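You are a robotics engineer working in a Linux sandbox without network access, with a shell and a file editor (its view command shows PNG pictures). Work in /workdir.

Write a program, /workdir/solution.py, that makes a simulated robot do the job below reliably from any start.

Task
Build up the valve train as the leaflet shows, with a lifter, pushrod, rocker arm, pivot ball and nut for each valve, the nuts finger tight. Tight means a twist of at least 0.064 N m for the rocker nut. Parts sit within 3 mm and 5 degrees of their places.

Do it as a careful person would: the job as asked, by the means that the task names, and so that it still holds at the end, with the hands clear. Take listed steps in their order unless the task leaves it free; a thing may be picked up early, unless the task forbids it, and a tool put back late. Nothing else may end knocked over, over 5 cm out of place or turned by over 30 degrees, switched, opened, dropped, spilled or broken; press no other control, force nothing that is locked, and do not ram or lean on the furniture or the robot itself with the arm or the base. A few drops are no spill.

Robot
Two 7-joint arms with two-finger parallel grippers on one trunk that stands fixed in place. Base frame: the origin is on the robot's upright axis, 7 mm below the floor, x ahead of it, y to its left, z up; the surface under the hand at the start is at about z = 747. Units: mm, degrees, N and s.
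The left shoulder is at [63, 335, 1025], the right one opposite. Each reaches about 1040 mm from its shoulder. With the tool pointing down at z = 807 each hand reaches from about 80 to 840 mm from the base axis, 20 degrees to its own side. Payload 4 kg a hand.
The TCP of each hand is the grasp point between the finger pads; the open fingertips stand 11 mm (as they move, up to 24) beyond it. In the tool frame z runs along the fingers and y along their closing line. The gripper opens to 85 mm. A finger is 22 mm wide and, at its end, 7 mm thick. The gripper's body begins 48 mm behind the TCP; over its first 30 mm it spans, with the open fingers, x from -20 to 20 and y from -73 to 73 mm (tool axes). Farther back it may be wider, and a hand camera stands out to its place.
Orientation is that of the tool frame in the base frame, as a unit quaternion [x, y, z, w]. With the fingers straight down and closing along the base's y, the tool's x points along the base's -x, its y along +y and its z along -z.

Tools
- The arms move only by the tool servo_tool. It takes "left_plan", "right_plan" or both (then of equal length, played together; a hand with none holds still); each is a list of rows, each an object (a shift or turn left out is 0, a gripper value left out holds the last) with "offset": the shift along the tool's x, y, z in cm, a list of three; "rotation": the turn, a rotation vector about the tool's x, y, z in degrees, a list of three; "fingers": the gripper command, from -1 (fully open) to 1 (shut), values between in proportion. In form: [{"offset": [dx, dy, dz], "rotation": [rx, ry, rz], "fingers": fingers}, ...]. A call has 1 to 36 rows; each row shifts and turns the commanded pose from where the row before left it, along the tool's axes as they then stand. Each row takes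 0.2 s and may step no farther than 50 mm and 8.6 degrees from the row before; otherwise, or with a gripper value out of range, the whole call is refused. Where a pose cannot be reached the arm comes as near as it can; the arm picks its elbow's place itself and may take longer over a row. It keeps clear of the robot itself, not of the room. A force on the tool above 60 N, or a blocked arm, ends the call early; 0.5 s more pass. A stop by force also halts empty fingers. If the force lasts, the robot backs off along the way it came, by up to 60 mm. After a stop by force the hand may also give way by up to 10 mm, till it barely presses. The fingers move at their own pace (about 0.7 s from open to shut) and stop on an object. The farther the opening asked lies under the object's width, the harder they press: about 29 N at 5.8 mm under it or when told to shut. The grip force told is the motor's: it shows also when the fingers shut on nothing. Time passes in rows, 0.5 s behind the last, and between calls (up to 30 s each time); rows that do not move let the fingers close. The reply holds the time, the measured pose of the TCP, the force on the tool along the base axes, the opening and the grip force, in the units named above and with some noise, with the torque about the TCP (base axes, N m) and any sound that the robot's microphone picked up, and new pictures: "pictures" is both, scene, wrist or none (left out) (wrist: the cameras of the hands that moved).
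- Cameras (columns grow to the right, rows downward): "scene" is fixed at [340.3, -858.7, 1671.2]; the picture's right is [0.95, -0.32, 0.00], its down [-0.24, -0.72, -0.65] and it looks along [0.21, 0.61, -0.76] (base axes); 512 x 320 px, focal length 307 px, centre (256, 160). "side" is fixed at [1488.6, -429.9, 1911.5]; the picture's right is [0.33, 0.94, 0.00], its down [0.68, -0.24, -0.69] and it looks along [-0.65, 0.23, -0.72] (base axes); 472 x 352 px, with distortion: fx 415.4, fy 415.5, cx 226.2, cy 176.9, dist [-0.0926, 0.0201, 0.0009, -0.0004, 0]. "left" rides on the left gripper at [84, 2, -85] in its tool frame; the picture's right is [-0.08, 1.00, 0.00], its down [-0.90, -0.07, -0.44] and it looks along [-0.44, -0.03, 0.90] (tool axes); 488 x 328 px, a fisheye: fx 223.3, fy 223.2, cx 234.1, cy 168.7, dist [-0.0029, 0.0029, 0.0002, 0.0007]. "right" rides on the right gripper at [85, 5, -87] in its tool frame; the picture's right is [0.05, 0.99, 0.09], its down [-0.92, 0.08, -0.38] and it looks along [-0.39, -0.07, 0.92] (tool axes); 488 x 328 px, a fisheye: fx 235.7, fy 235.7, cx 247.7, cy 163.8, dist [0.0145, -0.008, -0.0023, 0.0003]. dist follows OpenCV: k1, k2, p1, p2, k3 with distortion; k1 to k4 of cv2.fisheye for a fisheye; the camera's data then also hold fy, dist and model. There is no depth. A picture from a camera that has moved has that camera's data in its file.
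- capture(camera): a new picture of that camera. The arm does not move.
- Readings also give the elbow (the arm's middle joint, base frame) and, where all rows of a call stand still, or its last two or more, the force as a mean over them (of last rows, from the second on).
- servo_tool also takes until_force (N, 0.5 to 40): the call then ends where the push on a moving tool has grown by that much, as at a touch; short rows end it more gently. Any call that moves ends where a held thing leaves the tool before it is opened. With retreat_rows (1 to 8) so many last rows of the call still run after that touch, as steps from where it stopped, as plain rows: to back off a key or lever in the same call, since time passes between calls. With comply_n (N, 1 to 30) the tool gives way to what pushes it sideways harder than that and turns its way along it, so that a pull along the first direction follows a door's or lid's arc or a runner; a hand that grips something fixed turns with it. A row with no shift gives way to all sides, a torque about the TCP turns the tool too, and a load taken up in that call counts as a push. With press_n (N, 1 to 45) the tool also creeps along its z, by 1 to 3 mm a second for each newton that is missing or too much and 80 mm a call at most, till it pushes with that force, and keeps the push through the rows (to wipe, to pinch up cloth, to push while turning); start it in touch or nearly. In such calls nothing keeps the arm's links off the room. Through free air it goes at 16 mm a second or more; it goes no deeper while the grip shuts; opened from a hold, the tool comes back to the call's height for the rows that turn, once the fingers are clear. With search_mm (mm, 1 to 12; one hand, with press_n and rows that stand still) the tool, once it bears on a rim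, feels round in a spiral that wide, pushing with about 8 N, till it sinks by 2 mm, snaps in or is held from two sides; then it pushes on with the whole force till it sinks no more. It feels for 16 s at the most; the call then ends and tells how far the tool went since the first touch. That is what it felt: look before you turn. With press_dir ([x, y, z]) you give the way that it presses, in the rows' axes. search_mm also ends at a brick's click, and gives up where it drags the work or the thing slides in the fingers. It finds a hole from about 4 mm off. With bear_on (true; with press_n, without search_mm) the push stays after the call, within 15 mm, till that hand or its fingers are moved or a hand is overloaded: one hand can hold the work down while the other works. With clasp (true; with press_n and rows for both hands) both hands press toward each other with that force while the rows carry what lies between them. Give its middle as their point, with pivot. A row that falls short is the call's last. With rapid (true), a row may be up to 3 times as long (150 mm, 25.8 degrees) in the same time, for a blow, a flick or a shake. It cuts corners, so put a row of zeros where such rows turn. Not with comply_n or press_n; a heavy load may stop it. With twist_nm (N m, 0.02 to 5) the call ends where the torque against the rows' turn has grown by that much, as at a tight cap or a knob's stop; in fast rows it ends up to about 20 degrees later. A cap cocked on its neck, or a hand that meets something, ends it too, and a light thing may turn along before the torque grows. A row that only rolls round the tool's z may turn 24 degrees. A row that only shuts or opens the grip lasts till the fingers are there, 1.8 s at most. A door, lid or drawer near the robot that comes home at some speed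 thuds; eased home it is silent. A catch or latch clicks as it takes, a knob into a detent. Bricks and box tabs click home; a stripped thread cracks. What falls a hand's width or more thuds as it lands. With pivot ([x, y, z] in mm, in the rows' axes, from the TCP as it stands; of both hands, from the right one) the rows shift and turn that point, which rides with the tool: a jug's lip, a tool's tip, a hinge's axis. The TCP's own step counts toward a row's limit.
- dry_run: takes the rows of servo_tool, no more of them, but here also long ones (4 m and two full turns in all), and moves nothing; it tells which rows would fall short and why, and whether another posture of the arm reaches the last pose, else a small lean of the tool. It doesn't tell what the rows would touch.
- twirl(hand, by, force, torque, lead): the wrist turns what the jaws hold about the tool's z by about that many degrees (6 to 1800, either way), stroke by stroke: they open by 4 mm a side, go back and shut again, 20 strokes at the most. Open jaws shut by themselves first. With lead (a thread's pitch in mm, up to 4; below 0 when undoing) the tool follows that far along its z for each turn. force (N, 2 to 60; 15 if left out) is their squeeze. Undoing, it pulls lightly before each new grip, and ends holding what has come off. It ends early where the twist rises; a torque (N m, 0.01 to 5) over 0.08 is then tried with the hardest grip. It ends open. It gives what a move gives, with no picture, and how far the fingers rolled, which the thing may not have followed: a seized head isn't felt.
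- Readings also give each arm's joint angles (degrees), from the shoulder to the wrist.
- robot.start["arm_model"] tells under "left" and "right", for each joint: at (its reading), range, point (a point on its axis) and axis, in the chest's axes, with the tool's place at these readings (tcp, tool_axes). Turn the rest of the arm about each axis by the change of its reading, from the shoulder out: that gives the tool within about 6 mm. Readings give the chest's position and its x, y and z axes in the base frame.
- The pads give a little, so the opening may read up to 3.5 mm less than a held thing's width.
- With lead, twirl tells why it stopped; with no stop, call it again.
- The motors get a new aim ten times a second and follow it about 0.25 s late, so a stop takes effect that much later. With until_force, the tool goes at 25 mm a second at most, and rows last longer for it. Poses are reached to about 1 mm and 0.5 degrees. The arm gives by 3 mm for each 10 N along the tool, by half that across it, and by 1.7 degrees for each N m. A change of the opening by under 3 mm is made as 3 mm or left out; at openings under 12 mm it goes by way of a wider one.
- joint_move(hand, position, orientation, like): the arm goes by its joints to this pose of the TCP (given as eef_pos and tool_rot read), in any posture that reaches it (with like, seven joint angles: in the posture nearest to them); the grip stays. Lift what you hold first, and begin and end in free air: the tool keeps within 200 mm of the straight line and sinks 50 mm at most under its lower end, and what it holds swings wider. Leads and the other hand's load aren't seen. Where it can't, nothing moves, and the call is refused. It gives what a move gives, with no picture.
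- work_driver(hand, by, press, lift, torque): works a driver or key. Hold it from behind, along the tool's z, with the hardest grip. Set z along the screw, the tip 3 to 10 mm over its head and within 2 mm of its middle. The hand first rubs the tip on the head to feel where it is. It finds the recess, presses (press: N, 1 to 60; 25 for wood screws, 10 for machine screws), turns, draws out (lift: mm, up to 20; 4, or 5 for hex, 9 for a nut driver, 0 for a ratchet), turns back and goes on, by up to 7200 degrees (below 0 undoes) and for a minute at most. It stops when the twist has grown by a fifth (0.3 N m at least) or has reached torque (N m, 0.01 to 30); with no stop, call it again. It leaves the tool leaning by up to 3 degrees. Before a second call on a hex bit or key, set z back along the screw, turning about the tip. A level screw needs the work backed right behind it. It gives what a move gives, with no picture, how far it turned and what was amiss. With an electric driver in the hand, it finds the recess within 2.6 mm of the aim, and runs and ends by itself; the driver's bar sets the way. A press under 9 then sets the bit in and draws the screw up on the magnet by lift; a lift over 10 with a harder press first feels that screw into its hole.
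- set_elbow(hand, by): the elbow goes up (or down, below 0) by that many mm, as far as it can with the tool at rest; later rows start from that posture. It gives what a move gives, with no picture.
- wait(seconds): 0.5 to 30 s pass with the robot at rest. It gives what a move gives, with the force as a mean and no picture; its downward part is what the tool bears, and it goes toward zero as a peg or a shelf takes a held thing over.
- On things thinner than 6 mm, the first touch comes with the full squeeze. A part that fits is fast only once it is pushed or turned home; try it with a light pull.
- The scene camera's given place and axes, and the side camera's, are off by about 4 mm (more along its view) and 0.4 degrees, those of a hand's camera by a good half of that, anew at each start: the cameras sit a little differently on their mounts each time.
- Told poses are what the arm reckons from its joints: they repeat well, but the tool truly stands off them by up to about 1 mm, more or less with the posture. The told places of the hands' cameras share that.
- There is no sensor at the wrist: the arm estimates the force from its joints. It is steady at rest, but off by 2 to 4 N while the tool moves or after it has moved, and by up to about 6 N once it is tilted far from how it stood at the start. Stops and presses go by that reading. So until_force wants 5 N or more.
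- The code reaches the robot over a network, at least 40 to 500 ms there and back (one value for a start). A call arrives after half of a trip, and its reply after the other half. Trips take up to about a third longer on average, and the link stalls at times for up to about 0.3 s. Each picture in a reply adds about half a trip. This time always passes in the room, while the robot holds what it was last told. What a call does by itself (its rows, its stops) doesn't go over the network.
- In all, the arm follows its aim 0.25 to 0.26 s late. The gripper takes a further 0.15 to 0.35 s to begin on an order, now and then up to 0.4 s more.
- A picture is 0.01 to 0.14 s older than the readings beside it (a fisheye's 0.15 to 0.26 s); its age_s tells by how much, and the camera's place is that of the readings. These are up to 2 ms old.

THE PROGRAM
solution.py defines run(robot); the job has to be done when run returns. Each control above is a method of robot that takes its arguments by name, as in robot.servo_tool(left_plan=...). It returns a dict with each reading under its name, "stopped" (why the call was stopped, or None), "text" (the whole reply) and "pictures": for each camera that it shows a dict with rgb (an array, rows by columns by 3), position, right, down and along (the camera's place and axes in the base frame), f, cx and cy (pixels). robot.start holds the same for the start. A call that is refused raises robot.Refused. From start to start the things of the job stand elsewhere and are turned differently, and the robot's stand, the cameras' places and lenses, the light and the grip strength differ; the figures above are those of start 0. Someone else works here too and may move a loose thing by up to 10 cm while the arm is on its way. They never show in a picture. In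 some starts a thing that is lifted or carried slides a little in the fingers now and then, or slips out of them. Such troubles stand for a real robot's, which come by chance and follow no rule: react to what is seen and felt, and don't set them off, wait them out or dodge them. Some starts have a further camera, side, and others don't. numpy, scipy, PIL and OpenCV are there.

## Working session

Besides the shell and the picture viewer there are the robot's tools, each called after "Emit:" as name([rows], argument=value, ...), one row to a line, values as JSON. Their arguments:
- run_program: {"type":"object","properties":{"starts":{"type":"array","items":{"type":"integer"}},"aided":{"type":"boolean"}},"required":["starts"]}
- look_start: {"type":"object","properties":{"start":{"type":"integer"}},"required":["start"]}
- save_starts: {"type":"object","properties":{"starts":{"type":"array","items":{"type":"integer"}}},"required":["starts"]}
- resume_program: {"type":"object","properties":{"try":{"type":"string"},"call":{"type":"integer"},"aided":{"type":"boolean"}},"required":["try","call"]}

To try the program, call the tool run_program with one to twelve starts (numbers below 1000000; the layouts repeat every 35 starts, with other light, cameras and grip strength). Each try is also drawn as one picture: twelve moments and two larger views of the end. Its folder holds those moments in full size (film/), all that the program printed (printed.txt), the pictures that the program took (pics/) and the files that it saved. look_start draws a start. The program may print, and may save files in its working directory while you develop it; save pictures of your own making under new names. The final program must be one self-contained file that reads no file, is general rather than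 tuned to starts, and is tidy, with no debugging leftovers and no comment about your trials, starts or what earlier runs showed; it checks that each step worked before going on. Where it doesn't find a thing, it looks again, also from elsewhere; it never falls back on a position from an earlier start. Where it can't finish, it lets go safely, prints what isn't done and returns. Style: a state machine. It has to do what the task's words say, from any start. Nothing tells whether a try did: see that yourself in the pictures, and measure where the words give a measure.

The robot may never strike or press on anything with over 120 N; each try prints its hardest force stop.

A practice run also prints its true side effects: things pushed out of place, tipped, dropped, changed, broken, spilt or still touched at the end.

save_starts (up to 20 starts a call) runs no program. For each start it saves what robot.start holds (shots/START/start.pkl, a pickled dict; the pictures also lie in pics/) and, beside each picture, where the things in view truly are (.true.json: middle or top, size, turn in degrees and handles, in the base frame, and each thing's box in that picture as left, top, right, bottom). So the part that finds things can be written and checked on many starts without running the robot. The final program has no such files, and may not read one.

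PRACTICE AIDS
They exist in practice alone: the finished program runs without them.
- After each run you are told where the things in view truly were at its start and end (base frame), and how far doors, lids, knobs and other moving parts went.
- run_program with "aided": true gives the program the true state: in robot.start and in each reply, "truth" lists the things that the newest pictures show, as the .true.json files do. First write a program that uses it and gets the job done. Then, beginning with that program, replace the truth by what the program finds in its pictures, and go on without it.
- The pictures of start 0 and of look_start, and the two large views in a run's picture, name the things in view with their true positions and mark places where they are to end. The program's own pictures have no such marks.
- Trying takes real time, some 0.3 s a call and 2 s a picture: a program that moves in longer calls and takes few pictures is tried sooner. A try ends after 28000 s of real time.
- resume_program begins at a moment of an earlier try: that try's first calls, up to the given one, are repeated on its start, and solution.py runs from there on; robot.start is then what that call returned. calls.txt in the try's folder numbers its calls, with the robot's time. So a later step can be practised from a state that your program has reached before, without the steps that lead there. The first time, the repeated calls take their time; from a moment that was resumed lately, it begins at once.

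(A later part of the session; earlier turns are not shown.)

View /workdir/v/a.png

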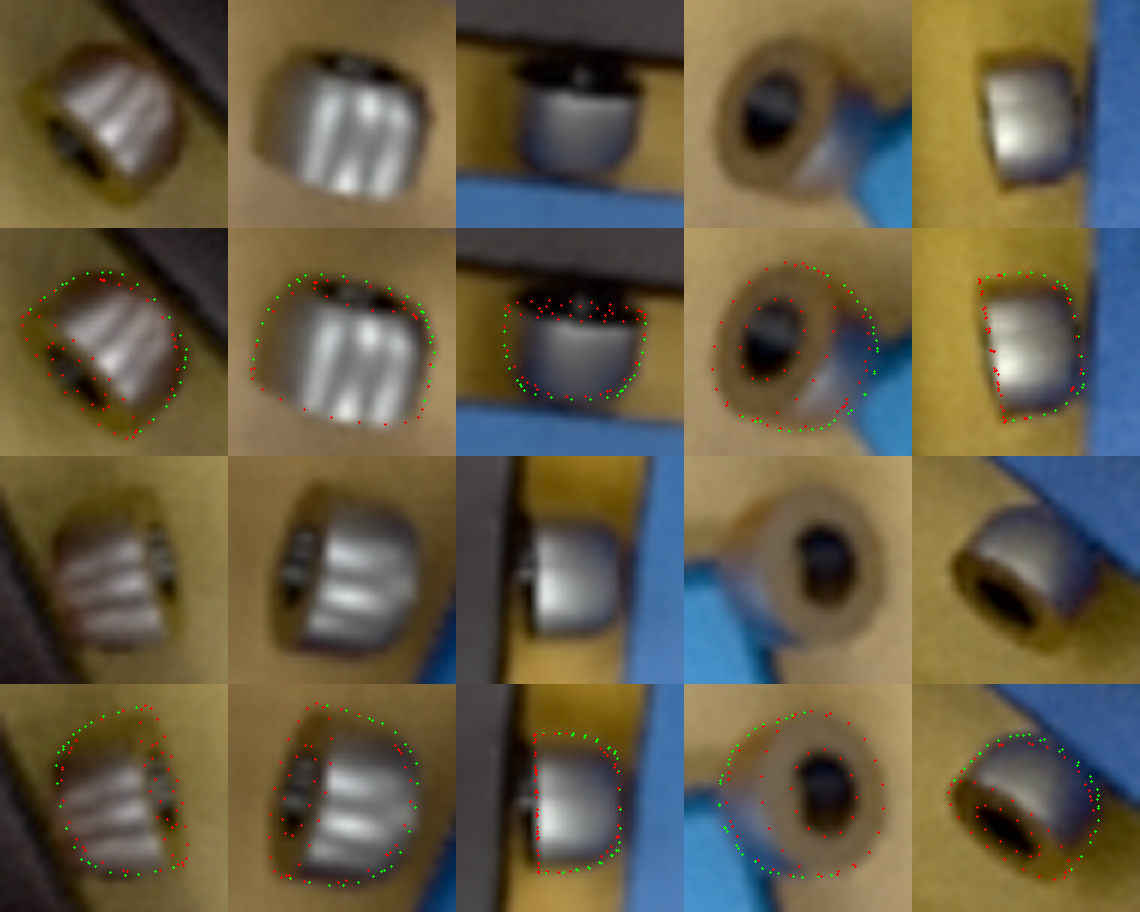

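```bash
cd /workdir && ls && wc -l src/* && cat build.py && cat devrun.py
```

```text
__pycache__
build.py
cache
calib.pkl
calib2.pkl
cl.py
coarse.pkl
collect.py
crop.py
devlog.py
devrun.py
dv.py
ed.py
k1.py
layouts.txt
lg.sh
lib.py
m1.py
m2.py
m3.py
m4.py
m5.py
m6.py
mont.py
ms.py
pics
runs
sh.py
shots
show.py
solution.py
src
start0
t1.py
t10.py
t11.py
t12.py
t13.py
t14.py
t15.py
t16.py
t17.py
t18.py
t19.py
t2.py
t20.py
t21.py
t22.py
t23.py
t24.py
t3.py
t4.py
t5.py
t6.py
t7.py
t8.py
t9.py
tr.sh
tt.py
up.py
v
xp.py
  194 src/a_geometry.py
  110 src/b_shapes.py
  267 src/c_vision.py
  207 src/d_arm.py
  133 src/e_ground.py
  124 src/f_parts.py
  176 src/g_finding.py
  136 src/h_bench.py
  184 src/i_planning.py
  288 src/j_steps.py
  203 src/k_job.py
 2022 total
import glob,sys,re
def source(): return '\n\n'.join(open(f).read() for f in sorted(glob.glob('/workdir/src/[a-z]_*.py'))).rstrip('\n')+'\n'
if __name__=='__main__':
    s=source(); open('/workdir/lib.py','w').write(s)
    if 'dev' in sys.argv: open('/workdir/solution.py','w').write(s+'\n\n'+open('/workdir/devrun.py').read())
    if 'final' in sys.argv: open('/workdir/solution.py','w').write(''.join(l for l in s.splitlines(True) if not l.rstrip().endswith('# dev')))
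"""dev harness, appended to the library in solution.py"""
import sys,time,pickle,traceback,glob,os
sys.path.insert(0,'/workdir')
import devlog
cv2.setNumThreads(1)
ROBOT=None
def describe(pl):
    if pl is None: return '-'
    return '%s c%.0f p%+.0f r%.0f w%.0f o%d v%s'%(pl.arm.side[0],pl.cost,np.sign(pl.tool[2,0])*angle_between(pl.tool[:3,2],-Z),90-angle_between(pl.tool[:3,1],Z),pl.width,pl.opening-pl.width,pl.valve)
def pk(p): return None if p is None else (KINDS.index(p.kind),p.pose,p.score)
def every(b): return b.loose+b.hunches+list(b.fitted.values())
def unpk(p): return None if p is None else Part(KINDS[p[0]],p[1],p[2])
def note(*a,job=None,**shots):
    if ROBOT is None:
        if os.environ.get('NOTE'): print('   ',*a)
        return
    print('%4d %4.0f %3.0f'%(ROBOT.n,ROBOT.t,time.process_time()),'' if job else '    ',*a)
    def put(**d): pickle.dump(dict(d,n=ROBOT.n),SHOTS); SHOTS.flush()
    for s in shots.values():
        v=s[0]; pic=dict(v.picture,rgb=cv2.imencode('.png',np.ascontiguousarray(v.picture['rgb']))[1])
        put(tag=a[0],pic=pic,tool=v.tool,err=v.mount.error,wood=v.mount.wood,clear=cv2.imencode('.png',v.clear)[1],part=pk(s[1]),engine=s[2] if len(s)>2 else None)
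    if job and job.bench and job.bench.table:
        b=job.bench; t=b.table; pl=job.plan
        if not hasattr(t,'dumped'):
            t.dumped=1; put(tag='table',engine=t.engine,trays=[(TRAYS.index(s),p) for s,p in t.trays],top=(t.top[0].corners,t.top[1]),relief=vars(t.clutter[0]))
        put(tag='state',state=a[0],engine=b.engine,loose=[pk(p) for p in b.loose],hunches=[pk(p) for p in b.hunches],prints=b.fingerprints,fitted={(KINDS.index(k),v):pk(p) for (k,v),p in b.fitted.items()},held=pk(job.arm.held),arm=job.arm.side,
            mounts={x.side:(x.mount.error,x.mount.wood) for x in job.arms},target=every(b).index(job.target) if job.target in every(b) else None,
            plan=pl and dict(vars(pl),arm=pl.arm.side,part=pk(pl.part)),simple={k:v for k,v in vars(job).items() if isinstance(v,(int,float,set))})
def records(path):
    out=[]
    with open(path+'/shots.pkl','rb') as f:
        while True:
            try: out.append(pickle.load(f))
            except EOFError: return out
class Still:
    def __init__(s,d): s.start=d
def restore(path,n,state=None):
    """the job as it was at the last state change up to call n"""
    L=devlog.read(path+'/log.pkl',1); R=records(path); job=Job(Still(L[0][2]))
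    t=next(r for r in R if r['tag']=='table'); s=[r for r in R if r['tag']=='state' and r['n']<=n and state in(None,r['state'])][-1]
    for e in L[:n+1]: job.link.readings.update({k:v for k,v in e[2].items() if k!='pictures'})
    b=job.bench=Bench(s['engine']); tb=b.table=Table.__new__(Table); rel=Relief.__new__(Relief); vars(rel).update(t['relief'])
    tb.engine=t['engine']; tb.trays=[(TRAYS[i],p) for i,p in t['trays']]; tb.top=Shape([t['top'][0]]),t['top'][1]; tb.clutter=rel,t['engine']
    b.loose=[unpk(p) for p in s['loose']]; b.fitted={(KINDS[k],v):unpk(p) for (k,v),p in s['fitted'].items()}
    b.hunches=[unpk(p) for p in s.get('hunches',[])]; b.fingerprints=s.get('prints',[])
    A={a.side:a for a in job.arms}; job.arm=A[s['arm']]; job.arm.held=unpk(s['held']); vars(job).update(s['simple'])
    for h,(e,w) in s['mounts'].items(): A[h].mount.correct(e); A[h].mount.wood=w
    job.target=None if s['target'] is None else every(b)[s['target']]
    if s['plan']: job.plan=Plan(**dict(s['plan'],arm=A[s['plan']['arm']],part=job.target or unpk(s['plan']['part'])))
    return job,State[s['state']],L[:n+1]
def run(robot):
    global ROBOT,SHOTS
    out=sys.stdout; sys.stdout=open('out.txt','w',buffering=1); np.set_printoptions(precision=1,suppress=True,linewidth=250,legacy='1.25')
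    SHOTS=open('shots.pkl','wb')
    try:
        if robot.start['time_s']>0:
            path,n=open('/workdir/resume.txt').read().split(); job,state,L=restore('/workdir/runs/'+path,int(n))
            ROBOT=job.link.robot=devlog.Logged(robot,devlog.read('/workdir/runs/'+path+'/log.pkl',0)[:int(n)+1]); job.link.readings.update(robot.start); job.troubles=0; job.run(state)
        else: ROBOT=devlog.Logged(robot); Job(ROBOT).run()
    except Exception: traceback.print_exc(file=sys.stdout)
    sys.stdout=out
```

```bash
cd /workdir && cat src/a_geometry.py src/b_shapes.py
```

```text
"""Builds up a four-valve train: lifters, pushrods, rocker arms, pivot balls and nuts.

Units are mm and degrees. A pose is a 4 x 4 matrix in the robot's base frame; the pose of a
thing also carries the common scale of the engine and its parts, which the cameras measure.
"""
import contextlib
import enum
import functools
import heapq
import itertools
from dataclasses import dataclass, replace

import cv2
import numpy as np
from scipy import ndimage
from scipy.spatial import ConvexHull
from scipy.spatial.transform import Rotation

# ---------------------------------------------------------------------------- geometry

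X, Y, Z = np.eye(3)


def unit(v):
    return v / (np.linalg.norm(v, axis=-1, keepdims=True) + 1e-12)


def shift(*offset):
    pose = np.eye(4)
    pose[:3, 3] = np.ravel(offset)
    return pose


def turn(vector):
    """The pose that turns by a rotation vector."""
    pose = np.eye(4)
    pose[:3, :3] = cv2.Rodrigues(np.radians(np.asarray(vector, float)))[0]
    return pose


def scaled(scale):
    return np.diag([scale, scale, scale, 1.0])


def scale_of(pose):
    return np.linalg.norm(pose[:3, 0])


def rigid(pose):
    return pose @ scaled(1 / scale_of(pose))


def inverse(pose):
    return np.linalg.inv(pose)


def apply(pose, points):
    return np.asarray(points) @ pose[:3, :3].T + pose[:3, 3]


def turn_about(point, vector):
    return shift(point) @ turn(vector) @ shift(-np.asarray(point))


def frame(origin, y_axis, z_axis):
    """The pose with this z axis and, as nearly as possible, this y axis."""
    z_axis = unit(np.asarray(z_axis, float))
    x_axis = unit(np.cross(y_axis, z_axis))
    pose = shift(origin)
    pose[:3, :3] = np.column_stack([x_axis, np.cross(z_axis, x_axis), z_axis])
    return pose


def rotation_between(a, b):
    """The rotation vector from pose a to pose b, in the axes of a."""
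    return Rotation.from_matrix(rigid(a)[:3, :3].T @ rigid(b)[:3, :3]).as_rotvec(degrees=True)


def angle_between(a, b):
    return np.degrees(np.arccos(np.clip(unit(a) @ unit(b), -1, 1)))


def heading(vector):
    return np.degrees(np.arctan2(vector[1], vector[0]))


def bearing(degrees):
    return np.array([np.cos(np.radians(degrees)), np.sin(np.radians(degrees)), 0.0])


def spins(count):
    """So many turns about z, evenly spaced."""
    return np.array([turn(360 * i / count * Z) for i in range(count)])


def polygon(x, y, z, radius, corners):
    return np.array([(x, y, z) + radius * bearing(360 * i / corners) for i in range(corners)])


def box(xs, ys, zs):
    return np.array(list(itertools.product(xs, ys, zs)), float)


def grid(xs, ys):
    return np.stack(np.broadcast_arrays(xs[:, None], ys, 0.0), -1)


def post(x, y, radius, zs, corners=12):
    return np.vstack([polygon(x, y, z, radius, corners) for z in zs])


def slab(profile, ys):
    return np.array([(x, y, z) for x, z in profile for y in ys], float)


def line(a, b, spacing, radius=0.0):
    """Edge samples (point, tangent, radius); with a radius, one outline of a cylinder."""
    a, b = np.array(a, float), np.array(b, float)
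    count = max(1, round(np.linalg.norm(b - a) / spacing))
    return np.array([[*(a + (b - a) * (i + 0.5) / count), *unit(b - a), radius] for i in range(count)])


def chain(points, spacing, closed=False):
    points = list(points) + ([points[0]] if closed else [])
    return np.vstack([line(a, b, spacing) for a, b in zip(points, points[1:])])


def ring(x, y, z, radius, count):
    tangents = np.cross(Z, polygon(0, 0, 0, 1, count))
    return np.column_stack([polygon(x, y, z, radius, count), tangents, np.zeros(count)])


def flanks(x, y, radius, zs, spacing):
    return np.vstack([line((x, y, zs[0]), (x, y, zs[1]), spacing, r) for r in (radius, -radius)])


def rectangle(xs, ys, z, spacing):
    corners = [(xs[0], ys[0], z), (xs[1], ys[0], z), (xs[1], ys[1], z), (xs[0], ys[1], z)]
    return chain(corners, spacing, closed=True)


class Shape:
    """A union of convex solids. A camera sees its edges, and its rims where they bound its outline."""

    BEVELS = unit(np.delete(box((-1, 0, 1), (-1, 0, 1), (-1, 0, 1)), 13, axis=0))

    def __init__(self, solids, edges=(), rims=()):
        faces = [np.unique(ConvexHull(solid).equations.round(5), axis=0) for solid in solids]
        bevels = [np.column_stack([self.BEVELS, -(solid @ self.BEVELS.T).max(0)]) for solid in solids]
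        self.faces = np.float32(np.vstack(faces)), np.cumsum([0] + [len(planes) for planes in faces[:-1]])
        self.bevelled = [np.float32(np.vstack(pair)) for pair in zip(faces, bevels)]
        self.boxes = np.float32(bevels)[:, np.abs(self.BEVELS).max(1) > 0.99].swapaxes(0, 1).reshape(-1, 4)
        self.corners = np.vstack(solids)
        self.low, self.high = self.corners.min(0), self.corners.max(0)
        self.edges = np.vstack([np.zeros((0, 7)), *edges, *rims])
        self.is_rim = np.arange(len(self.edges)) >= sum(map(len, edges))

    @staticmethod
    def _heights(planes, points):
        return planes[:, :3] @ np.asarray(points, np.float32).T + planes[:, 3:]

    def distance(self, points, exact_within=np.inf):
        """A lower bound of each point's distance, negative inside."""
        bounds = self._heights(self.boxes, points).reshape(6, len(self.bevelled), len(points)).max(0)
        near = bounds < exact_within
        for i in np.flatnonzero(near.any(1)):
            bounds[i, near[i]] = self._heights(self.bevelled[i], points[near[i]]).max(0)
        return bounds.min(0)

    def hides(self, points, eye, skin=0.35):
        """Whether the shape, less its skin, lies between each point and the eye."""
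        planes, firsts = self.faces
        start = self._heights(planes, points) + skin
        rate = self._heights(planes, [eye]) + skin - start
        rate[np.abs(rate) < 1e-6] = 1e-6
        crossing = -start / rate
        enter = np.maximum.reduceat(np.where(rate < 0, crossing, 0), firsts)
        leave = np.minimum.reduceat(np.where(rate > 0, crossing, 1), firsts)
        return (enter < leave).any(0)

    def outline(self, eye):
        """The edge points that the eye sees, and their tangents."""
        points, tangents, radii = self.edges[:, :3], self.edges[:, 3:6], self.edges[:, 6:]
        points = points + radii * unit(np.cross(tangents, points - eye))
        seen = ~self.hides(points, eye)
        rims = points[seen & self.is_rim]
        here, behind = self.distance(np.vstack([rims, rims + 2 * unit(rims - eye)]), 1).reshape(2, -1)
        seen[seen & self.is_rim] = (here < 0.5) & (behind > np.minimum(here, 0) - 0.1)
        return points[seen], tangents[seen]


def distance_from(shape, pose, points, exact_within=np.inf):
    scale = scale_of(pose)
    return scale * shape.distance(apply(inverse(pose), points), exact_within / scale)
# ---------------------------------------------------------------------------- the engine

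# The engine's frame lies on the table midway between the studs; x runs from bores to valves.
VALVE_YS = (-81.5, -29.2, 29.2, 81.5)
BORE_X, BORE_TOP, STUD_TOP, SPRING_X, SPRING_TOP, GUIDE_TOP = -60.4, 61.0, 231.5, 36.5, 201.5, 176.8
PLATE = ((-94.8, 85.6), (-150.4, 150.4), (0, 8))
SHELF = ((-83.4, -17), (-112.5, 112.5), (8, 24))
BLOCK = ((-17.5, 67), (-112.5, 112.5), (8, 101))
HEAD = ((-18, 67.5), (-113, 113), (101, 161))
BOLTS = box((-78.2, 69), (-134, 134), (12,))


def engine_shape():
    solids = [box(*PLATE), box(*SHELF), box(*BLOCK), box(*HEAD), box((-66, -54), (-81, 81), (20, 50))]
    edges = [rectangle((-19, 68.2), (-114, 114), 101.2, 14)]
    for y in VALVE_YS:
        guide = [(-36, y - 14.3), (12.5, y - 14.3), (12.5, y + 14.3), (-36, y + 14.3)]
        solids += [post(BORE_X, y, 17.5, (20, BORE_TOP)), post(0, y, 13, (161, 174), 8),
                   box((-40, 12.5), (y - 14.3, y + 14.3), (174, GUIDE_TOP)),
                   post(0, y, 4.8, (GUIDE_TOP, STUD_TOP), 8), post(SPRING_X, y, 14.4, (161, SPRING_TOP))]
        edges += [ring(BORE_X, y, BORE_TOP, 17.5, 16), ring(SPRING_X, y, SPRING_TOP, 14.4, 20),
                  flanks(0, y, 4.8, (192, 228), 6), chain([(*corner, GUIDE_TOP) for corner in guide], 8)]
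    return Shape(solids, edges, [rectangle(*PLATE[:2], z, 10) for z in PLATE[2]])


def faces(xs, ys, zs, spacing):
    """Points spread over the top and the sides of a box."""
    limits = (xs, ys, zs)
    inner = [np.arange(a + (b - a) % spacing / 2, b, spacing) for a, b in limits]
    return np.vstack([box(*inner[:axis], limits[axis][axis == 2:], *inner[axis + 1:]) for axis in range(3)])


def engine_colours():
    """Points on the engine and on the wood about it, with their usual colours."""
    wood = box((-125, -105, 100, 125), range(-140, 141, 35), (0,))
    rims = np.vstack([polygon(SPRING_X, y, SPRING_TOP, 9, 4) for y in VALVE_YS])
    groups = [(faces(*PLATE, 22), (50, 48, 48)), (faces(*SHELF, 24), (125, 48, 22)),
              (faces(*BLOCK, 24), (135, 50, 20)), (faces(*HEAD, 22), (90, 84, 74)), (wood, (190, 140, 70)),
              (box((-24, -10, 4), VALVE_YS, (GUIDE_TOP,)), (35, 33, 33)), (rims, (160, 135, 65))]
    return np.vstack([p for p, _ in groups]), np.vstack([np.tile(c, (len(p), 1)) for p, c in groups])


def tray_shape(length, fittings):
    """A tray with rows (x, radius, height) of rings, sleeves or pegs."""
    xs, ys = (-length / 2, length / 2), (-99.5, 99.5)
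    posts = [post(x, y, radius, (TRAY_TOP, TRAY_TOP + height), 8)
             for x, radius, height in fittings for y in SLEEVES[:, 1]]
    return Shape([box(xs, ys, (0, TRAY_TOP)), *posts], rims=[rectangle(xs, ys, z, 10) for z in (0, TRAY_TOP)])


ENGINE = engine_shape()
ENGINE_BULK = Shape([box((-18, 68), (-113, 113), (0, 161)), box((-40, 50), (-96, 96), (161, 200)),
                     box((-78, -17), (-100, 100), (0, 58))])
TRAY_TOP = 10.0
SLEEVES = box((46,), (-76, -25.3, 25.3, 76), (TRAY_TOP,))
TRAYS = (tray_shape(150, [(-28, 15, 6), (46, 8, 35)]), tray_shape(219, [(57, 3, 5), (-17, 3, 5), (-68, 3, 5)]))

# ---------------------------------------------------------------------------- the gripper

OPEN = 85.0
PAD_LENGTH = 37.5


def tip_reach(gap):
    """How far the fingertips stand beyond the TCP at this opening."""
    return np.sqrt(57.5 ** 2 - (gap / 2 - 5.5) ** 2) - 33


def balls(radius, xs, ys, zs):
    return np.array([(*centre, radius) for centre in itertools.product(xs, ys, zs)], float)


def link(radius, xs, a, b, count):
    return np.array([(x, *point, radius) for x in xs for point in np.linspace(a, b, count)])


@functools.lru_cache(maxsize=None)
def finger_links(gap):
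    """The links of both fingers in the tool frame, each as balls (x, y, z, radius)."""
    y, z = gap / 2, tip_reach(gap)
    knuckle, heel = (y + 7.7, z - 44.5), (y + 25.7, z - 51)
    crank = (30.6, -83.5) + 31.7 * bearing(33 - np.degrees(np.arcsin((y - 5.5) / 57.5)))[:2]
    finger = [link(3.3, (-7.7, -2.6, 2.6, 7.7), (y + 3.3, z - 3.3), (y + 3.3, z - 35), 7),
              link(4.5, (-3.5, 3.5), (y + 7.5, z - 16), (y + 8.5, z - 36), 4),
              link(7, (-7, 7), knuckle, heel, 3), link(7, (-13, 0, 13), knuckle, (13.2, -77.5), 5),
              link(8, (-7, 7), heel, crank, 5)]
    return [part * (1, side, 1, 1) for part in finger for side in (1, -1)]


PALM = np.vstack([balls(10, (-10, 10), (-28, 0, 28), (-75,)), balls(14, (-22, 22), (-18, 0, 18), (-98,))])
WRIST = np.vstack([balls(47, (0,), (0,), range(-135, -330, -35)), balls(13, (-41,), (-10, 10), (-95, -115)),
                   balls(27, (81,), (0,), (-99,)), balls(25, (60,), (-28, 0, 28), (-150,))])


@functools.lru_cache(maxsize=None)
def hand_balls(gap):
    return np.vstack([*finger_links(gap), PALM, WRIST])


def open_pads_shape():
    solids, edges = [], []
    for side in (1, -1):
        face, inner, outer = side * 42.5, side * 43.7, side * 49.1
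        solids.append(box((-11, 11), (face, outer), (-26.5, 11)))
        edges += [chain([(11, inner, -26.5), (11, outer, -26.5), (11, outer, 7.5), (11, inner, 7.5)], 2, True),
                  line((-6, face, 10.8), (6, face, 10.8), 1.5), line((-10.7, face, -24), (-10.7, face, 5), 2)]
    return Shape(solids, edges)


OPEN_PADS = open_pads_shape()
```

```bash
cd /workdir && cat src/c_vision.py src/d_arm.py
```

```text
# ---------------------------------------------------------------------------- pictures


def ramp(values, none, full):
    return np.clip((values - none) / (full - none), 0, 1)


class Mount:
    """How a camera truly sits against its told place, in its own axes, and how it sees the table's colour."""

    def __init__(self):
        self.error, self.offset = np.zeros(6), np.eye(4)
        self.wood = None

    def correct(self, error):
        self.error, self.offset = error, shift(error[:3]) @ turn(error[3:])


class View:
    """A picture with its camera."""

    def __init__(self, picture, mount, tool=None):
        self.rgb = np.asarray(picture["rgb"], np.float32)
        self.picture, self.mount, self.tool = picture, mount, tool
        self.told = frame(picture["position"], picture["down"], picture["along"])
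        self.focal = float(picture["f"]), float(picture.get("fy", picture["f"]))
        self.centre = float(picture["cx"]) - 0.5, float(picture["cy"]) - 0.5
        self.fisheye = picture.get("model") == "fisheye"
        self.distortion = [float(k) for k in picture.get("dist", ())][:4 if self.fisheye else 2]
        rows, columns = np.indices(self.rgb.shape[:2])
        off_axis = np.hypot(columns - self.centre[0], rows - self.centre[1]) / self.focal[0]
        self.lit = (off_axis < (1.06 if self.fisheye else np.inf)).astype(np.uint8)
        self.clear = self.lit.copy()
        self.screens = []

    @property
    def pose(self):
        return self.told @ self.mount.offset

    @property
    def eye(self):
        return self.pose[:3, 3]

    def halved(self):
        """The same view with half the resolution."""
        picture = {name: value / 2 if name in ("f", "fy", "cx", "cy") else value for name, value in self.picture.items()}
        picture["rgb"] = cv2.resize(self.rgb, None, fx=0.5, fy=0.5, interpolation=cv2.INTER_AREA)
        view = View(picture, self.mount, self.tool)
        view.clear, view.screens = self.clear[::2, ::2].copy(), self.screens
        return view

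    def lens(self, points):
        """The pixels of points given in the camera's frame."""
        x, y, z = points[..., 0], points[..., 1], points[..., 2]
        radius = np.sqrt(x * x + y * y) + 1e-9
        ideal = np.arctan2(radius, z)
        if not self.fisheye:
            ideal = np.tan(np.minimum(ideal, 1.0))
        square, bend = ideal * ideal, 0
        for coefficient in self.distortion[::-1]:
            bend = (bend + coefficient) * square
        stretch = ideal * (1 + bend) / radius
        return np.stack([x * stretch * self.focal[0] + self.centre[0], y * stretch * self.focal[1] + self.centre[1]], -1)

    def project(self, points, offsets=None):
        """The pixels of points; with offsets, a row of them for each offset."""
        pose = self.pose
        points = (points - pose[:3, 3]) @ pose[:3, :3]
        if offsets is not None:
            points = np.float32(points.T)[:, None] + np.float32((offsets @ pose[:3, :3]).T)[:, :, None]
            points = np.moveaxis(points, 0, -1)
        return self.lens(points)

    def unscreened(self, points):
        """Whether no known thing stands between each point and the camera."""
        free, eye = np.ones(len(points), bool), self.eye
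        for shape, pose in self.screens if len(points) else ():
            ends = apply(inverse(pose), np.vstack([points, eye]))
            if (ends.min(0) < shape.high).all() and (ends.max(0) > shape.low).all():
                free &= ~shape.hides(ends[:-1], ends[-1])
        return free

    def sample(self, pixels, image=None, fingers_too=False):
        """The image's values at these pixels, and whether the pixels show the room."""
        image = self.rgb if image is None else image
        shape, count = pixels.shape[:-1], pixels.size // 2
        places = np.zeros((count // 128 + 1, 128, 2), np.float32)
        places.reshape(-1)[:pixels.size] = pixels.ravel()
        values = cv2.remap(image, places, None, cv2.INTER_LINEAR, borderMode=cv2.BORDER_REPLICATE)
        clear = cv2.remap(self.lit if fingers_too else self.clear, places, None, cv2.INTER_NEAREST)
        values = values.reshape(-1, *image.shape[2:])[:count]
        return values.reshape(shape + image.shape[2:]), clear.ravel()[:count].reshape(shape) > 0

    def tones(self):
        """For each pixel, on a log scale: its redness, its yellowness and its brightness."""
        red, green, blue = cv2.split(np.log(cv2.GaussianBlur(self.rgb, (0, 0), 0.6) + 10))
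        return cv2.merge([red - green, green - blue, np.maximum(np.maximum(red, green), blue)])

    def grounds(self):
        """Which pixels have the colour of the table, and which that of a tray."""
        (redness, yellowness, brightness), usual = cv2.split(self.tones), self.mount.wood
        wood = (np.abs(redness - usual[0]) < 0.12) & (yellowness > 0.6 * usual[1]) & (brightness > usual[2] - 0.8)
        tray = (redness < -0.3) & (yellowness < -0.15)
        return cv2.morphologyEx(np.dstack([wood, tray]).astype(np.float32), cv2.MORPH_OPEN, np.ones((3, 3)))

    def finishes(self):
        """How much each pixel looks like black oxide, like steel and like yellow zinc, from 0 to 1."""
        (redness, yellowness, brightness), usual = cv2.split(self.tones), self.mount.wood
        darkness = np.float32(usual[2]) - brightness
        black = ramp(darkness, 0.6, 1.4)
        steel = ramp(np.hypot(redness - 0.05, yellowness - 0.05), 0.45, 0.15) * ramp(darkness, 1.2, 0.7)
        zinc = ramp(np.abs(redness - 0.15), 0.4, 0.2) * ramp(yellowness, 0.2, 0.5) * ramp(darkness, 1.6, 1.1)
        return cv2.merge([black, steel, zinc])

    def grain(self):
        """The direction across the edge at each pixel, its angle doubled; near unit length at a clear edge."""
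        shade = np.log(cv2.GaussianBlur(self.rgb, (0, 0), 0.7) + 25)
        shade = 2 * shade - shade.mean(2, keepdims=True)
        du, dv = (cv2.Scharr(shade, -1, *order, scale=1 / 32) for order in ((1, 0), (0, 1)))
        uu, uv, vv = (du * du).mean(2), (du * dv).mean(2), (dv * dv).mean(2)
        return cv2.merge([uu - vv, 2 * uv]) / (uu + vv + 0.04 ** 2)[..., None]

    def bustle(self):
        """How much edges of unlike direction meet about each pixel."""
        strength = cv2.GaussianBlur(np.linalg.norm(self.grain, axis=2), (0, 0), 4)
        return strength - np.linalg.norm(cv2.GaussianBlur(self.grain, (0, 0), 4), axis=2)


def match_edges(view, shape, placing, reach):
    """Looks for the shape's edges within so many pixels of where they should show.

    Gives the miss of each in pixels, its weight, and how it depends on the placing's entries.
    """
    points, tangents = shape.outline(inverse(placing)[:3, 3])
    if not len(points):
        return np.zeros(0), np.zeros(0), np.zeros((0, 12))
    seen = apply(placing, points)
    pixels = view.lens(seen)
    slopes = (view.lens(seen[:, None] + 0.1 * np.eye(3)) - pixels[:, None]) / 0.1
    along = unit(np.einsum("nij,ni->nj", slopes, tangents @ placing[:3, :3].T))
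    across = along[:, ::-1] * (1, -1)
    steps = np.arange(-reach - 1.5, reach + 1.6, 0.5)
    strip = pixels[:, None] + steps[:, None] * across[:, None]
    strips = np.stack([strip + side * along[:, None] for side in (-1, 0, 1)], 1)
    colours, clear = view.sample(strips, fingers_too=shape is OPEN_PADS)
    profile = colours.mean(1)
    contrast = np.linalg.norm(profile[:, 4:] + profile[:, 3:-1] - profile[:, 1:-3] - profile[:, :-4], axis=2)
    steps = steps[2:-2]
    before, here, after = contrast[:, :-2], contrast[:, 1:-1], contrast[:, 2:]
    merit = here * (here >= before) * (here > after) * np.exp(-(steps[1:-1] / reach) ** 2)
    pick = np.arange(len(points)), merit.argmax(1)
    before, here, after = before[pick], here[pick], after[pick]
    miss = steps[1:-1][pick[1]] + np.clip(0.25 * (before - after) / (before - 2 * here + after - 1e-6), -0.3, 0.3)
    shown = clear.all((1, 2)) & view.unscreened(apply(view.pose, seen))
    weight = shown * (merit[pick] > 0) * here ** 2 / (here ** 2 + 40 ** 2)
    pull = np.einsum("nij,nj->ni", slopes, across)
    terms = pull[:, :, None] * np.column_stack([points, np.ones(len(points))])[:, None]
    return miss, weight, terms.reshape(-1, 12)


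def align(sights, values, leeway, reaches, expected=0.0):
    """Adjusts values until the shapes lie on the edges in the pictures.

    sights(values) lists (view, shape, the shape's pose in that camera's frame); leeway is how
    far each value may be expected to stray.
    """
    values, leeway = np.array(values, float), np.array(leeway, float)
    for reach in reaches:
        current = sights(values)
        probes = [sights(values + 1e-3 * step) for step in np.eye(len(values))]
        stiffness, push = np.diag(leeway ** -2.0), (expected - values) / leeway ** 2
        rows, misses, weights = [], [], []
        for i, (view, shape, placing) in enumerate(current):
            miss, weight, terms = match_edges(view, shape, placing, reach)
            rates = np.array([(probe[i][2] - placing)[:3].ravel() / 1e-3 for probe in probes])
            rows.append(terms @ rates.T)
            misses.append(miss)
            weights.append(weight)
        rows, misses, weights = np.vstack(rows), np.concatenate(misses), np.concatenate(weights)
        step = np.zeros(len(values))
        for tolerance in (1.0, 0.5, 0.3, 0.3):
            trust = weights / (1 + ((misses - rows @ step) / (tolerance * reach)) ** 2) ** 2
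            step = np.linalg.solve(stiffness + rows.T @ (rows * trust[:, None]), push + rows.T @ (trust * misses))
        values += step
    return values


def spot_engine(views, table_z):
    """The rough pose of the engine: where its colours fit the pictures best."""
    points, colours = engine_colours()
    usual = np.log(colours + 20.0)

    def scores(pose, offsets):
        total = np.zeros(len(offsets))
        for view in views:
            shown = ~ENGINE.hides(points, apply(inverse(pose), view.pose[:3, 3]))
            found, clear = view.sample(view.project(apply(pose, points[shown]) + offsets[:, None]))
            share = clear[..., None] / (clear.sum(1)[:, None, None] + 1e-6)
            a, b = (c - (c * share).sum(1, keepdims=True) for c in (np.log(found + 20), usual[shown][None]))
            a, b = (c - 0.6 * c.mean(2, keepdims=True) for c in (a, b))
            spread = np.sqrt((a * a * share).sum((1, 2)) * (b * b * share).sum((1, 2))) + 0.01
            total += clear.mean(1) * (a * b * share).sum((1, 2)) / spread
        return total

    def best(poses, offsets):
        rated = [(scores(pose, offsets), pose) for pose in poses]
        values, pose = max(rated, key=lambda pair: pair[0].max())
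        return shift(offsets[values.argmax()]) @ pose, values.max()

    cells = [shift(x, y, table_z) @ turn(yaw * Z)
             for x in range(350, 851, 150) for y in range(-600, 601, 150) for yaw in range(-45, 46, 15)]
    pose, _ = best(cells, box(range(-60, 66, 25), range(-60, 66, 25), (0,)))
    close = [pose @ turn(yaw * Z) @ scaled(scale) for yaw in range(-12, 13, 3) for scale in (0.93, 1, 1.07)]
    return best(close, box(range(-20, 21, 5), range(-20, 21, 5), (-10, 0, 10)))


def mask_fingers(view, gap):
    """Marks the pixels that the hand's own fingers cover."""
    placing, view.clear = inverse(view.pose) @ view.tool, view.lit.copy()
    for part in (*finger_links(gap), PALM):
        hull = part[:, None, :3] + (part[:, None, 3:] + 0.5) * box((-1, 1), (-1, 1), (-1, 1))
        pixels = view.lens(apply(placing, hull.reshape(-1, 3)))
        cv2.fillConvexPoly(view.clear, cv2.convexHull(pixels.round().astype(np.int32)), 0)


def spot_pads(views):
    """Roughly how a hand camera is shifted, from where its open fingers show."""
    light = box((11,), (-46.4, 46.4), range(-24, 7, 3))
    dark = np.vstack([box((-7, 0, 7), (-42.5, 42.5), range(-22, 8, 5)), box((11,), (-47, -45, 45, 47), (-31,))])
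    shifts = box(range(-9, 10), range(-9, 10), range(-12, 13, 2))
    score = 0
    for view in views:
        placing, shade = inverse(view.told) @ view.tool, np.log(view.rgb.mean(2) + 10)
        a, b = (view.sample(view.lens(apply(placing, p) - shifts[:, None]), shade)[0] for p in (light, dark))
        score = score + a.mean(1) - b.mean(1) - 2 * a.std(1) - 2 * b.std(1)
    return np.concatenate([shifts[score.argmax()], np.zeros(3)])


def calibrate(views, engine, reaches):
    """Fits the engine's pose and scale together with the mounts of the hand cameras."""
    mounts = list(dict.fromkeys(view.mount for view in views))

    def place(values):
        for i, mount in enumerate(mounts):
            mount.correct(values[5 + 6 * i:11 + 6 * i])
        return shift(values[:3]) @ engine @ turn(values[3] * Z) @ scaled(1 + values[4] / 100)

    def sights(values):
        pose = place(values)
        cameras = [(view, inverse(view.pose)) for view in views]
        return ([(view, ENGINE, camera @ pose) for view, camera in cameras]
                + [(view, OPEN_PADS, camera @ view.tool) for view, camera in cameras])

    values = np.concatenate([np.zeros(5), *(mount.error for mount in mounts)])
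    return place(align(sights, values, [30, 30, 30, 10, 10] + len(mounts) * [3, 3, 4, 0.3, 0.3, 0.3], reaches))


def agreement(views, shape, pose):
    """The share of the shape's edges in view that lie on edges in the pictures."""
    matches = [match_edges(view, shape, inverse(view.pose) @ pose, 2) for view in views]
    hits = sum(weight @ (np.abs(miss) < 0.8) for miss, weight, _ in matches)
    return hits / (sum(np.count_nonzero(weight) for _, weight, _ in matches) + 1)
# ---------------------------------------------------------------------------- the arms

UPPER_ARM, FOREARM, HAND = 420.8, 314.3, 309.5
NEAREST, FARTHEST = 265.0, 728.0
ROWS_PER_CALL = 36


class Trouble(Exception):
    """A step did not go as planned."""


class Link:
    """The robot, with its newest readings."""

    def __init__(self, robot):
        self.robot = robot
        self.readings = dict(robot.start)

    def call(self, control, **arguments):
        try:
            reply = getattr(self.robot, control)(**arguments)
        except self.robot.Refused as refusal:
            raise Trouble(f"{control} was refused: {refusal}") from refusal
        self.readings.update(reply)
        return reply


def glide(start, goal, step=45.0, turn_step=8.0):
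    """Poses on the straight way from start to goal, both included."""
    way, rotation = goal[:3, 3] - start[:3, 3], rotation_between(start, goal)
    count = np.ceil(max(1, np.linalg.norm(way) / step, np.linalg.norm(rotation) / turn_step))
    share = np.linspace(0, 1, int(count) + 1)[:, None]
    poses = np.tile(start, (len(share), 1, 1))
    poses[:, :3, 3] += share * way
    poses[:, :3, :3] = start[:3, :3] @ Rotation.from_rotvec(share * rotation, degrees=True).as_matrix()
    return poses


class Arm:
    """One arm with its gripper and camera. Joint angles count the same way on both arms."""

    def __init__(self, link, side):
        self.link, self.side = link, side
        self.mount = Mount()
        self.held = self.unreached = None
        model = link.readings["arm_model"][side]
        self.shoulder = np.array([*model["point"][0][:2], 0]) + link.readings["chest position"]
        mirror = np.sign(np.dot(model["axis"][6], model["tool_axes"][2]))
        self.signs = np.array([-mirror, 1, mirror, 1, mirror, 1, mirror])
        self.first_view = View(link.readings["pictures"][side], self.mount, self.pose)
        self.camera = inverse(self.pose) @ self.first_view.told

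    def reading(self, name):
        return np.array(self.link.readings[f"{self.side}_{name}"], float)

    @property
    def pose(self):
        return shift(self.reading("eef_pos")) @ turn(Rotation.from_quat(self.reading("tool_rot")).as_rotvec(True))

    @property
    def gap(self):
        return float(self.reading("finger_gap"))

    @property
    def joints(self):
        return self.signs * self.reading("joint angles")

    @property
    def hand(self):
        """Balls that cover the hand and the part that it holds."""
        own = hand_balls(round(self.gap))
        return np.vstack([own, self.held.balls]) if self.held else own

    def postures(self, poses):
        """For each tool pose, with the elbow up: the elbow, the wrist and the joint angles."""
        poses = np.reshape(poses, (-1, 4, 4))
        wrist = poses[:, :3, 3] - HAND * poses[:, :3, 2]
        span = np.clip(np.linalg.norm(wrist - self.shoulder, axis=1, keepdims=True), NEAREST - 15, FARTHEST + 5)
        out = unit(wrist - self.shoulder)
        rise = np.arccos((UPPER_ARM ** 2 + span ** 2 - FOREARM ** 2) / (2 * UPPER_ARM * span))
        upper = np.cos(rise) * out + np.sin(rise) * unit(Z - out[:, 2:] * out)
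        along, across = unit(span * out - UPPER_ARM * upper), unit(np.cross(Z, out))
        bend = np.stack([np.cross(across, along), across, along], 1) @ poses[:, :3, :3]
        angles = (np.arctan2(out[:, 1], out[:, 0]), np.arccos(out[:, 2:]) - rise, np.zeros(len(poses)),
                  np.arccos((upper * along).sum(1)), np.arctan2(bend[:, 1, 2], bend[:, 0, 2]),
                  np.arccos(np.clip(bend[:, 2, 2], -1, 1)), np.arctan2(-bend[:, 2, 1], bend[:, 2, 0]))
        return self.shoulder + UPPER_ARM * upper, wrist, np.degrees(np.column_stack(angles))

    def tool_poses(self, joints):
        upper = Rotation.from_euler("ZYZ", joints[:, :3], degrees=True)
        fore = upper * Rotation.from_rotvec(joints[:, 3:4] * Y, degrees=True)
        hand = fore * Rotation.from_euler("ZYZ", joints[:, 4:] + 180 * Z, degrees=True)
        poses = np.tile(np.eye(4), (len(joints), 1, 1))
        poses[:, :3, :3] = hand.as_matrix()
        poses[:, :3, 3] = self.shoulder + upper.apply(UPPER_ARM * Z) + fore.apply(FOREARM * Z) + hand.apply(HAND * Z)
        return poses

    def strain(self, poses):
        """How near each pose brings the arm to a limit: 0 is at ease, over 1 is out of reach."""
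        _, wrist, joints = self.postures(poses)
        span, out = (np.linalg.norm((wrist - self.shoulder)[:, :axes], axis=1) for axes in (3, 2))
        swing, _, _, _, twist, bend, roll = np.abs(joints).T
        spare = [(FARTHEST - span) / 30, (span - NEAREST) / 50, (out - 130) / 100, (130 - swing) / 30,
                 (140 - twist) / 50, (bend - 10) / 12, (113 - bend) / 10, (165 - roll) / 30]
        return np.maximum(1 - np.min(spare, axis=0), 0)

    def can_glide(self, poses):
        strain, joints = self.strain(poses), self.postures(poses)[2]
        return strain.max() <= max(1.05, strain[0] + 0.05) and np.abs(np.diff(joints, axis=0)).max() < 90

    def sweep(self, start, goal):
        """The tool's poses while the joints go evenly from one set of angles to another."""
        count = np.abs((goal - start) / (1.2, 1.2, 2, 2, 3, 3, 6)).max()
        return self.tool_poses(np.linspace(start, goal, 2 * int(count / 2) + 3))

    def drawn_in(self, pose):
        """The pose, moved level toward the shoulder if it lies beyond reach."""
        out = pose[:3, 3] - HAND * pose[:3, 2] - self.shoulder
        excess = np.hypot(*out[:2]) - np.sqrt(max((FARTHEST - 3) ** 2 - out[2] ** 2, 0))
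        return shift(-max(excess, 0) * bearing(heading(out))) @ pose

    def detours(self, start, goal):
        """Poses within reach to either side of the middle of a swing."""
        way = self.sweep(*self.postures([start, goal])[2])
        aside = unit(np.cross(Z, goal[:3, 3] - start[:3, 3]))
        poses = np.array([shift(distance * aside) @ way[len(way) // 2] for distance in (90, -90, 200, -200)])
        return poses[self.strain(poses) < 0.95]

    def swing(self, goal, joints=None):
        """Goes to a pose by the joints, in stages where the way bulges; tells whether the robot found a way."""
        if self.miss(goal) < 5:
            return True
        joints = self.postures(goal)[2][0] if joints is None else joints
        way = self.sweep(self.joints, joints)
        bulge = way[:, :3, 3] - np.linspace(way[0, :3, 3], way[-1, :3, 3], len(way))
        if np.abs(bulge).max() > 120 or way[:, 2, 3].min() < way[[0, -1], 2, 3].min() - 30:
            return self.swing(way[len(way) // 2], (self.joints + joints) / 2) and self.swing(goal, joints)
        try:
            reply = self.link.call("joint_move", hand=self.side, position=goal[:3, 3].tolist(),
                                   orientation=Rotation.from_matrix(goal[:3, :3]).as_quat().tolist(),
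                                   like=(self.signs * joints).tolist())
        except Trouble:
            note("swing refused", self.pose[:3, 3], goal[:3, 3], self.joints, joints)  # dev
            return False
        self.unreached = None
        self.check_arrival(goal, reply)
        return True

    def follow(self, poses, gap=None, rest=0, **options):
        """Moves through the poses, of which the first is the present one, then rests for some rows.

        Rows count from the pose last asked for, so one that the arm did not reach is taken back first.
        """
        if len(poses) and self.unreached is not None:
            poses = [*glide(self.unreached, poses[0])[:-1], *poses]
        rows = [{"offset": list(a[:3, :3].T @ (b[:3, 3] - a[:3, 3]) / 10), "rotation": list(rotation_between(a, b))}
                for a, b in zip(poses, poses[1:])] + [{"offset": [0, 0, 0]} for _ in range(rest)]
        if gap is not None:
            rows[0]["fingers"] = 1 - 2 * gap / OPEN
        for first in range(0, len(rows), ROWS_PER_CALL):
            last = first + ROWS_PER_CALL >= len(rows)
            extras = {name: value for name, value in options.items() if last or name != "pictures"}
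            reply = self.link.call("servo_tool", **{f"{self.side}_plan": rows[first:first + ROWS_PER_CALL]}, **extras)
            if reply["stopped"]:
                self.unreached = None
                return reply
        if len(poses):
            self.unreached = poses[-1] if self.miss(poses[-1]) > 3 else None
        return reply

    def move(self, *goals, step=25.0, **options):
        """Goes straight from pose to pose through free air."""
        poses = [self.pose]
        for goal in goals:
            if not np.allclose(goal, poses[-1]):
                poses += list(glide(poses[-1], goal, step)[1:])
        if len(poses) > 1:
            self.check_arrival(goals[-1], self.follow(poses, **options))

    def settle(self, goal):
        """Closes in on a nearby pose."""
        for tolerance in 0.4, 1.0:
            if self.miss(goal) > tolerance:
                self.move(goal, step=10, rest=1)

    def feel(self, goal, step=1.0, force=5.0):
        """Moves slowly toward a pose, and tells whether a touch came first."""
        return bool(self.follow(glide(self.pose, goal, step, step), until_force=force)["stopped"])

    def open_to(self, gap):
        self.follow([], gap=gap, rest=2)

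    def miss(self, goal):
        """How far the tool is from a pose, a degree counting as a millimetre."""
        return max(np.linalg.norm(goal[:3, 3] - self.pose[:3, 3]), np.linalg.norm(rotation_between(self.pose, goal)))

    def check_arrival(self, goal, reply):
        if reply["stopped"] or self.miss(goal) > 10:
            raise Trouble(f"the {self.side} hand fell short: {reply['stopped']}")

    def look(self):
        reply = self.follow([], rest=2, pictures="wrist")
        if self.side not in reply["pictures"]:
            reply = self.link.call("capture", camera=self.side)
        view = View(reply["pictures"][self.side], self.mount, self.pose)
        mask_fingers(view, round(self.gap))
        return view
```

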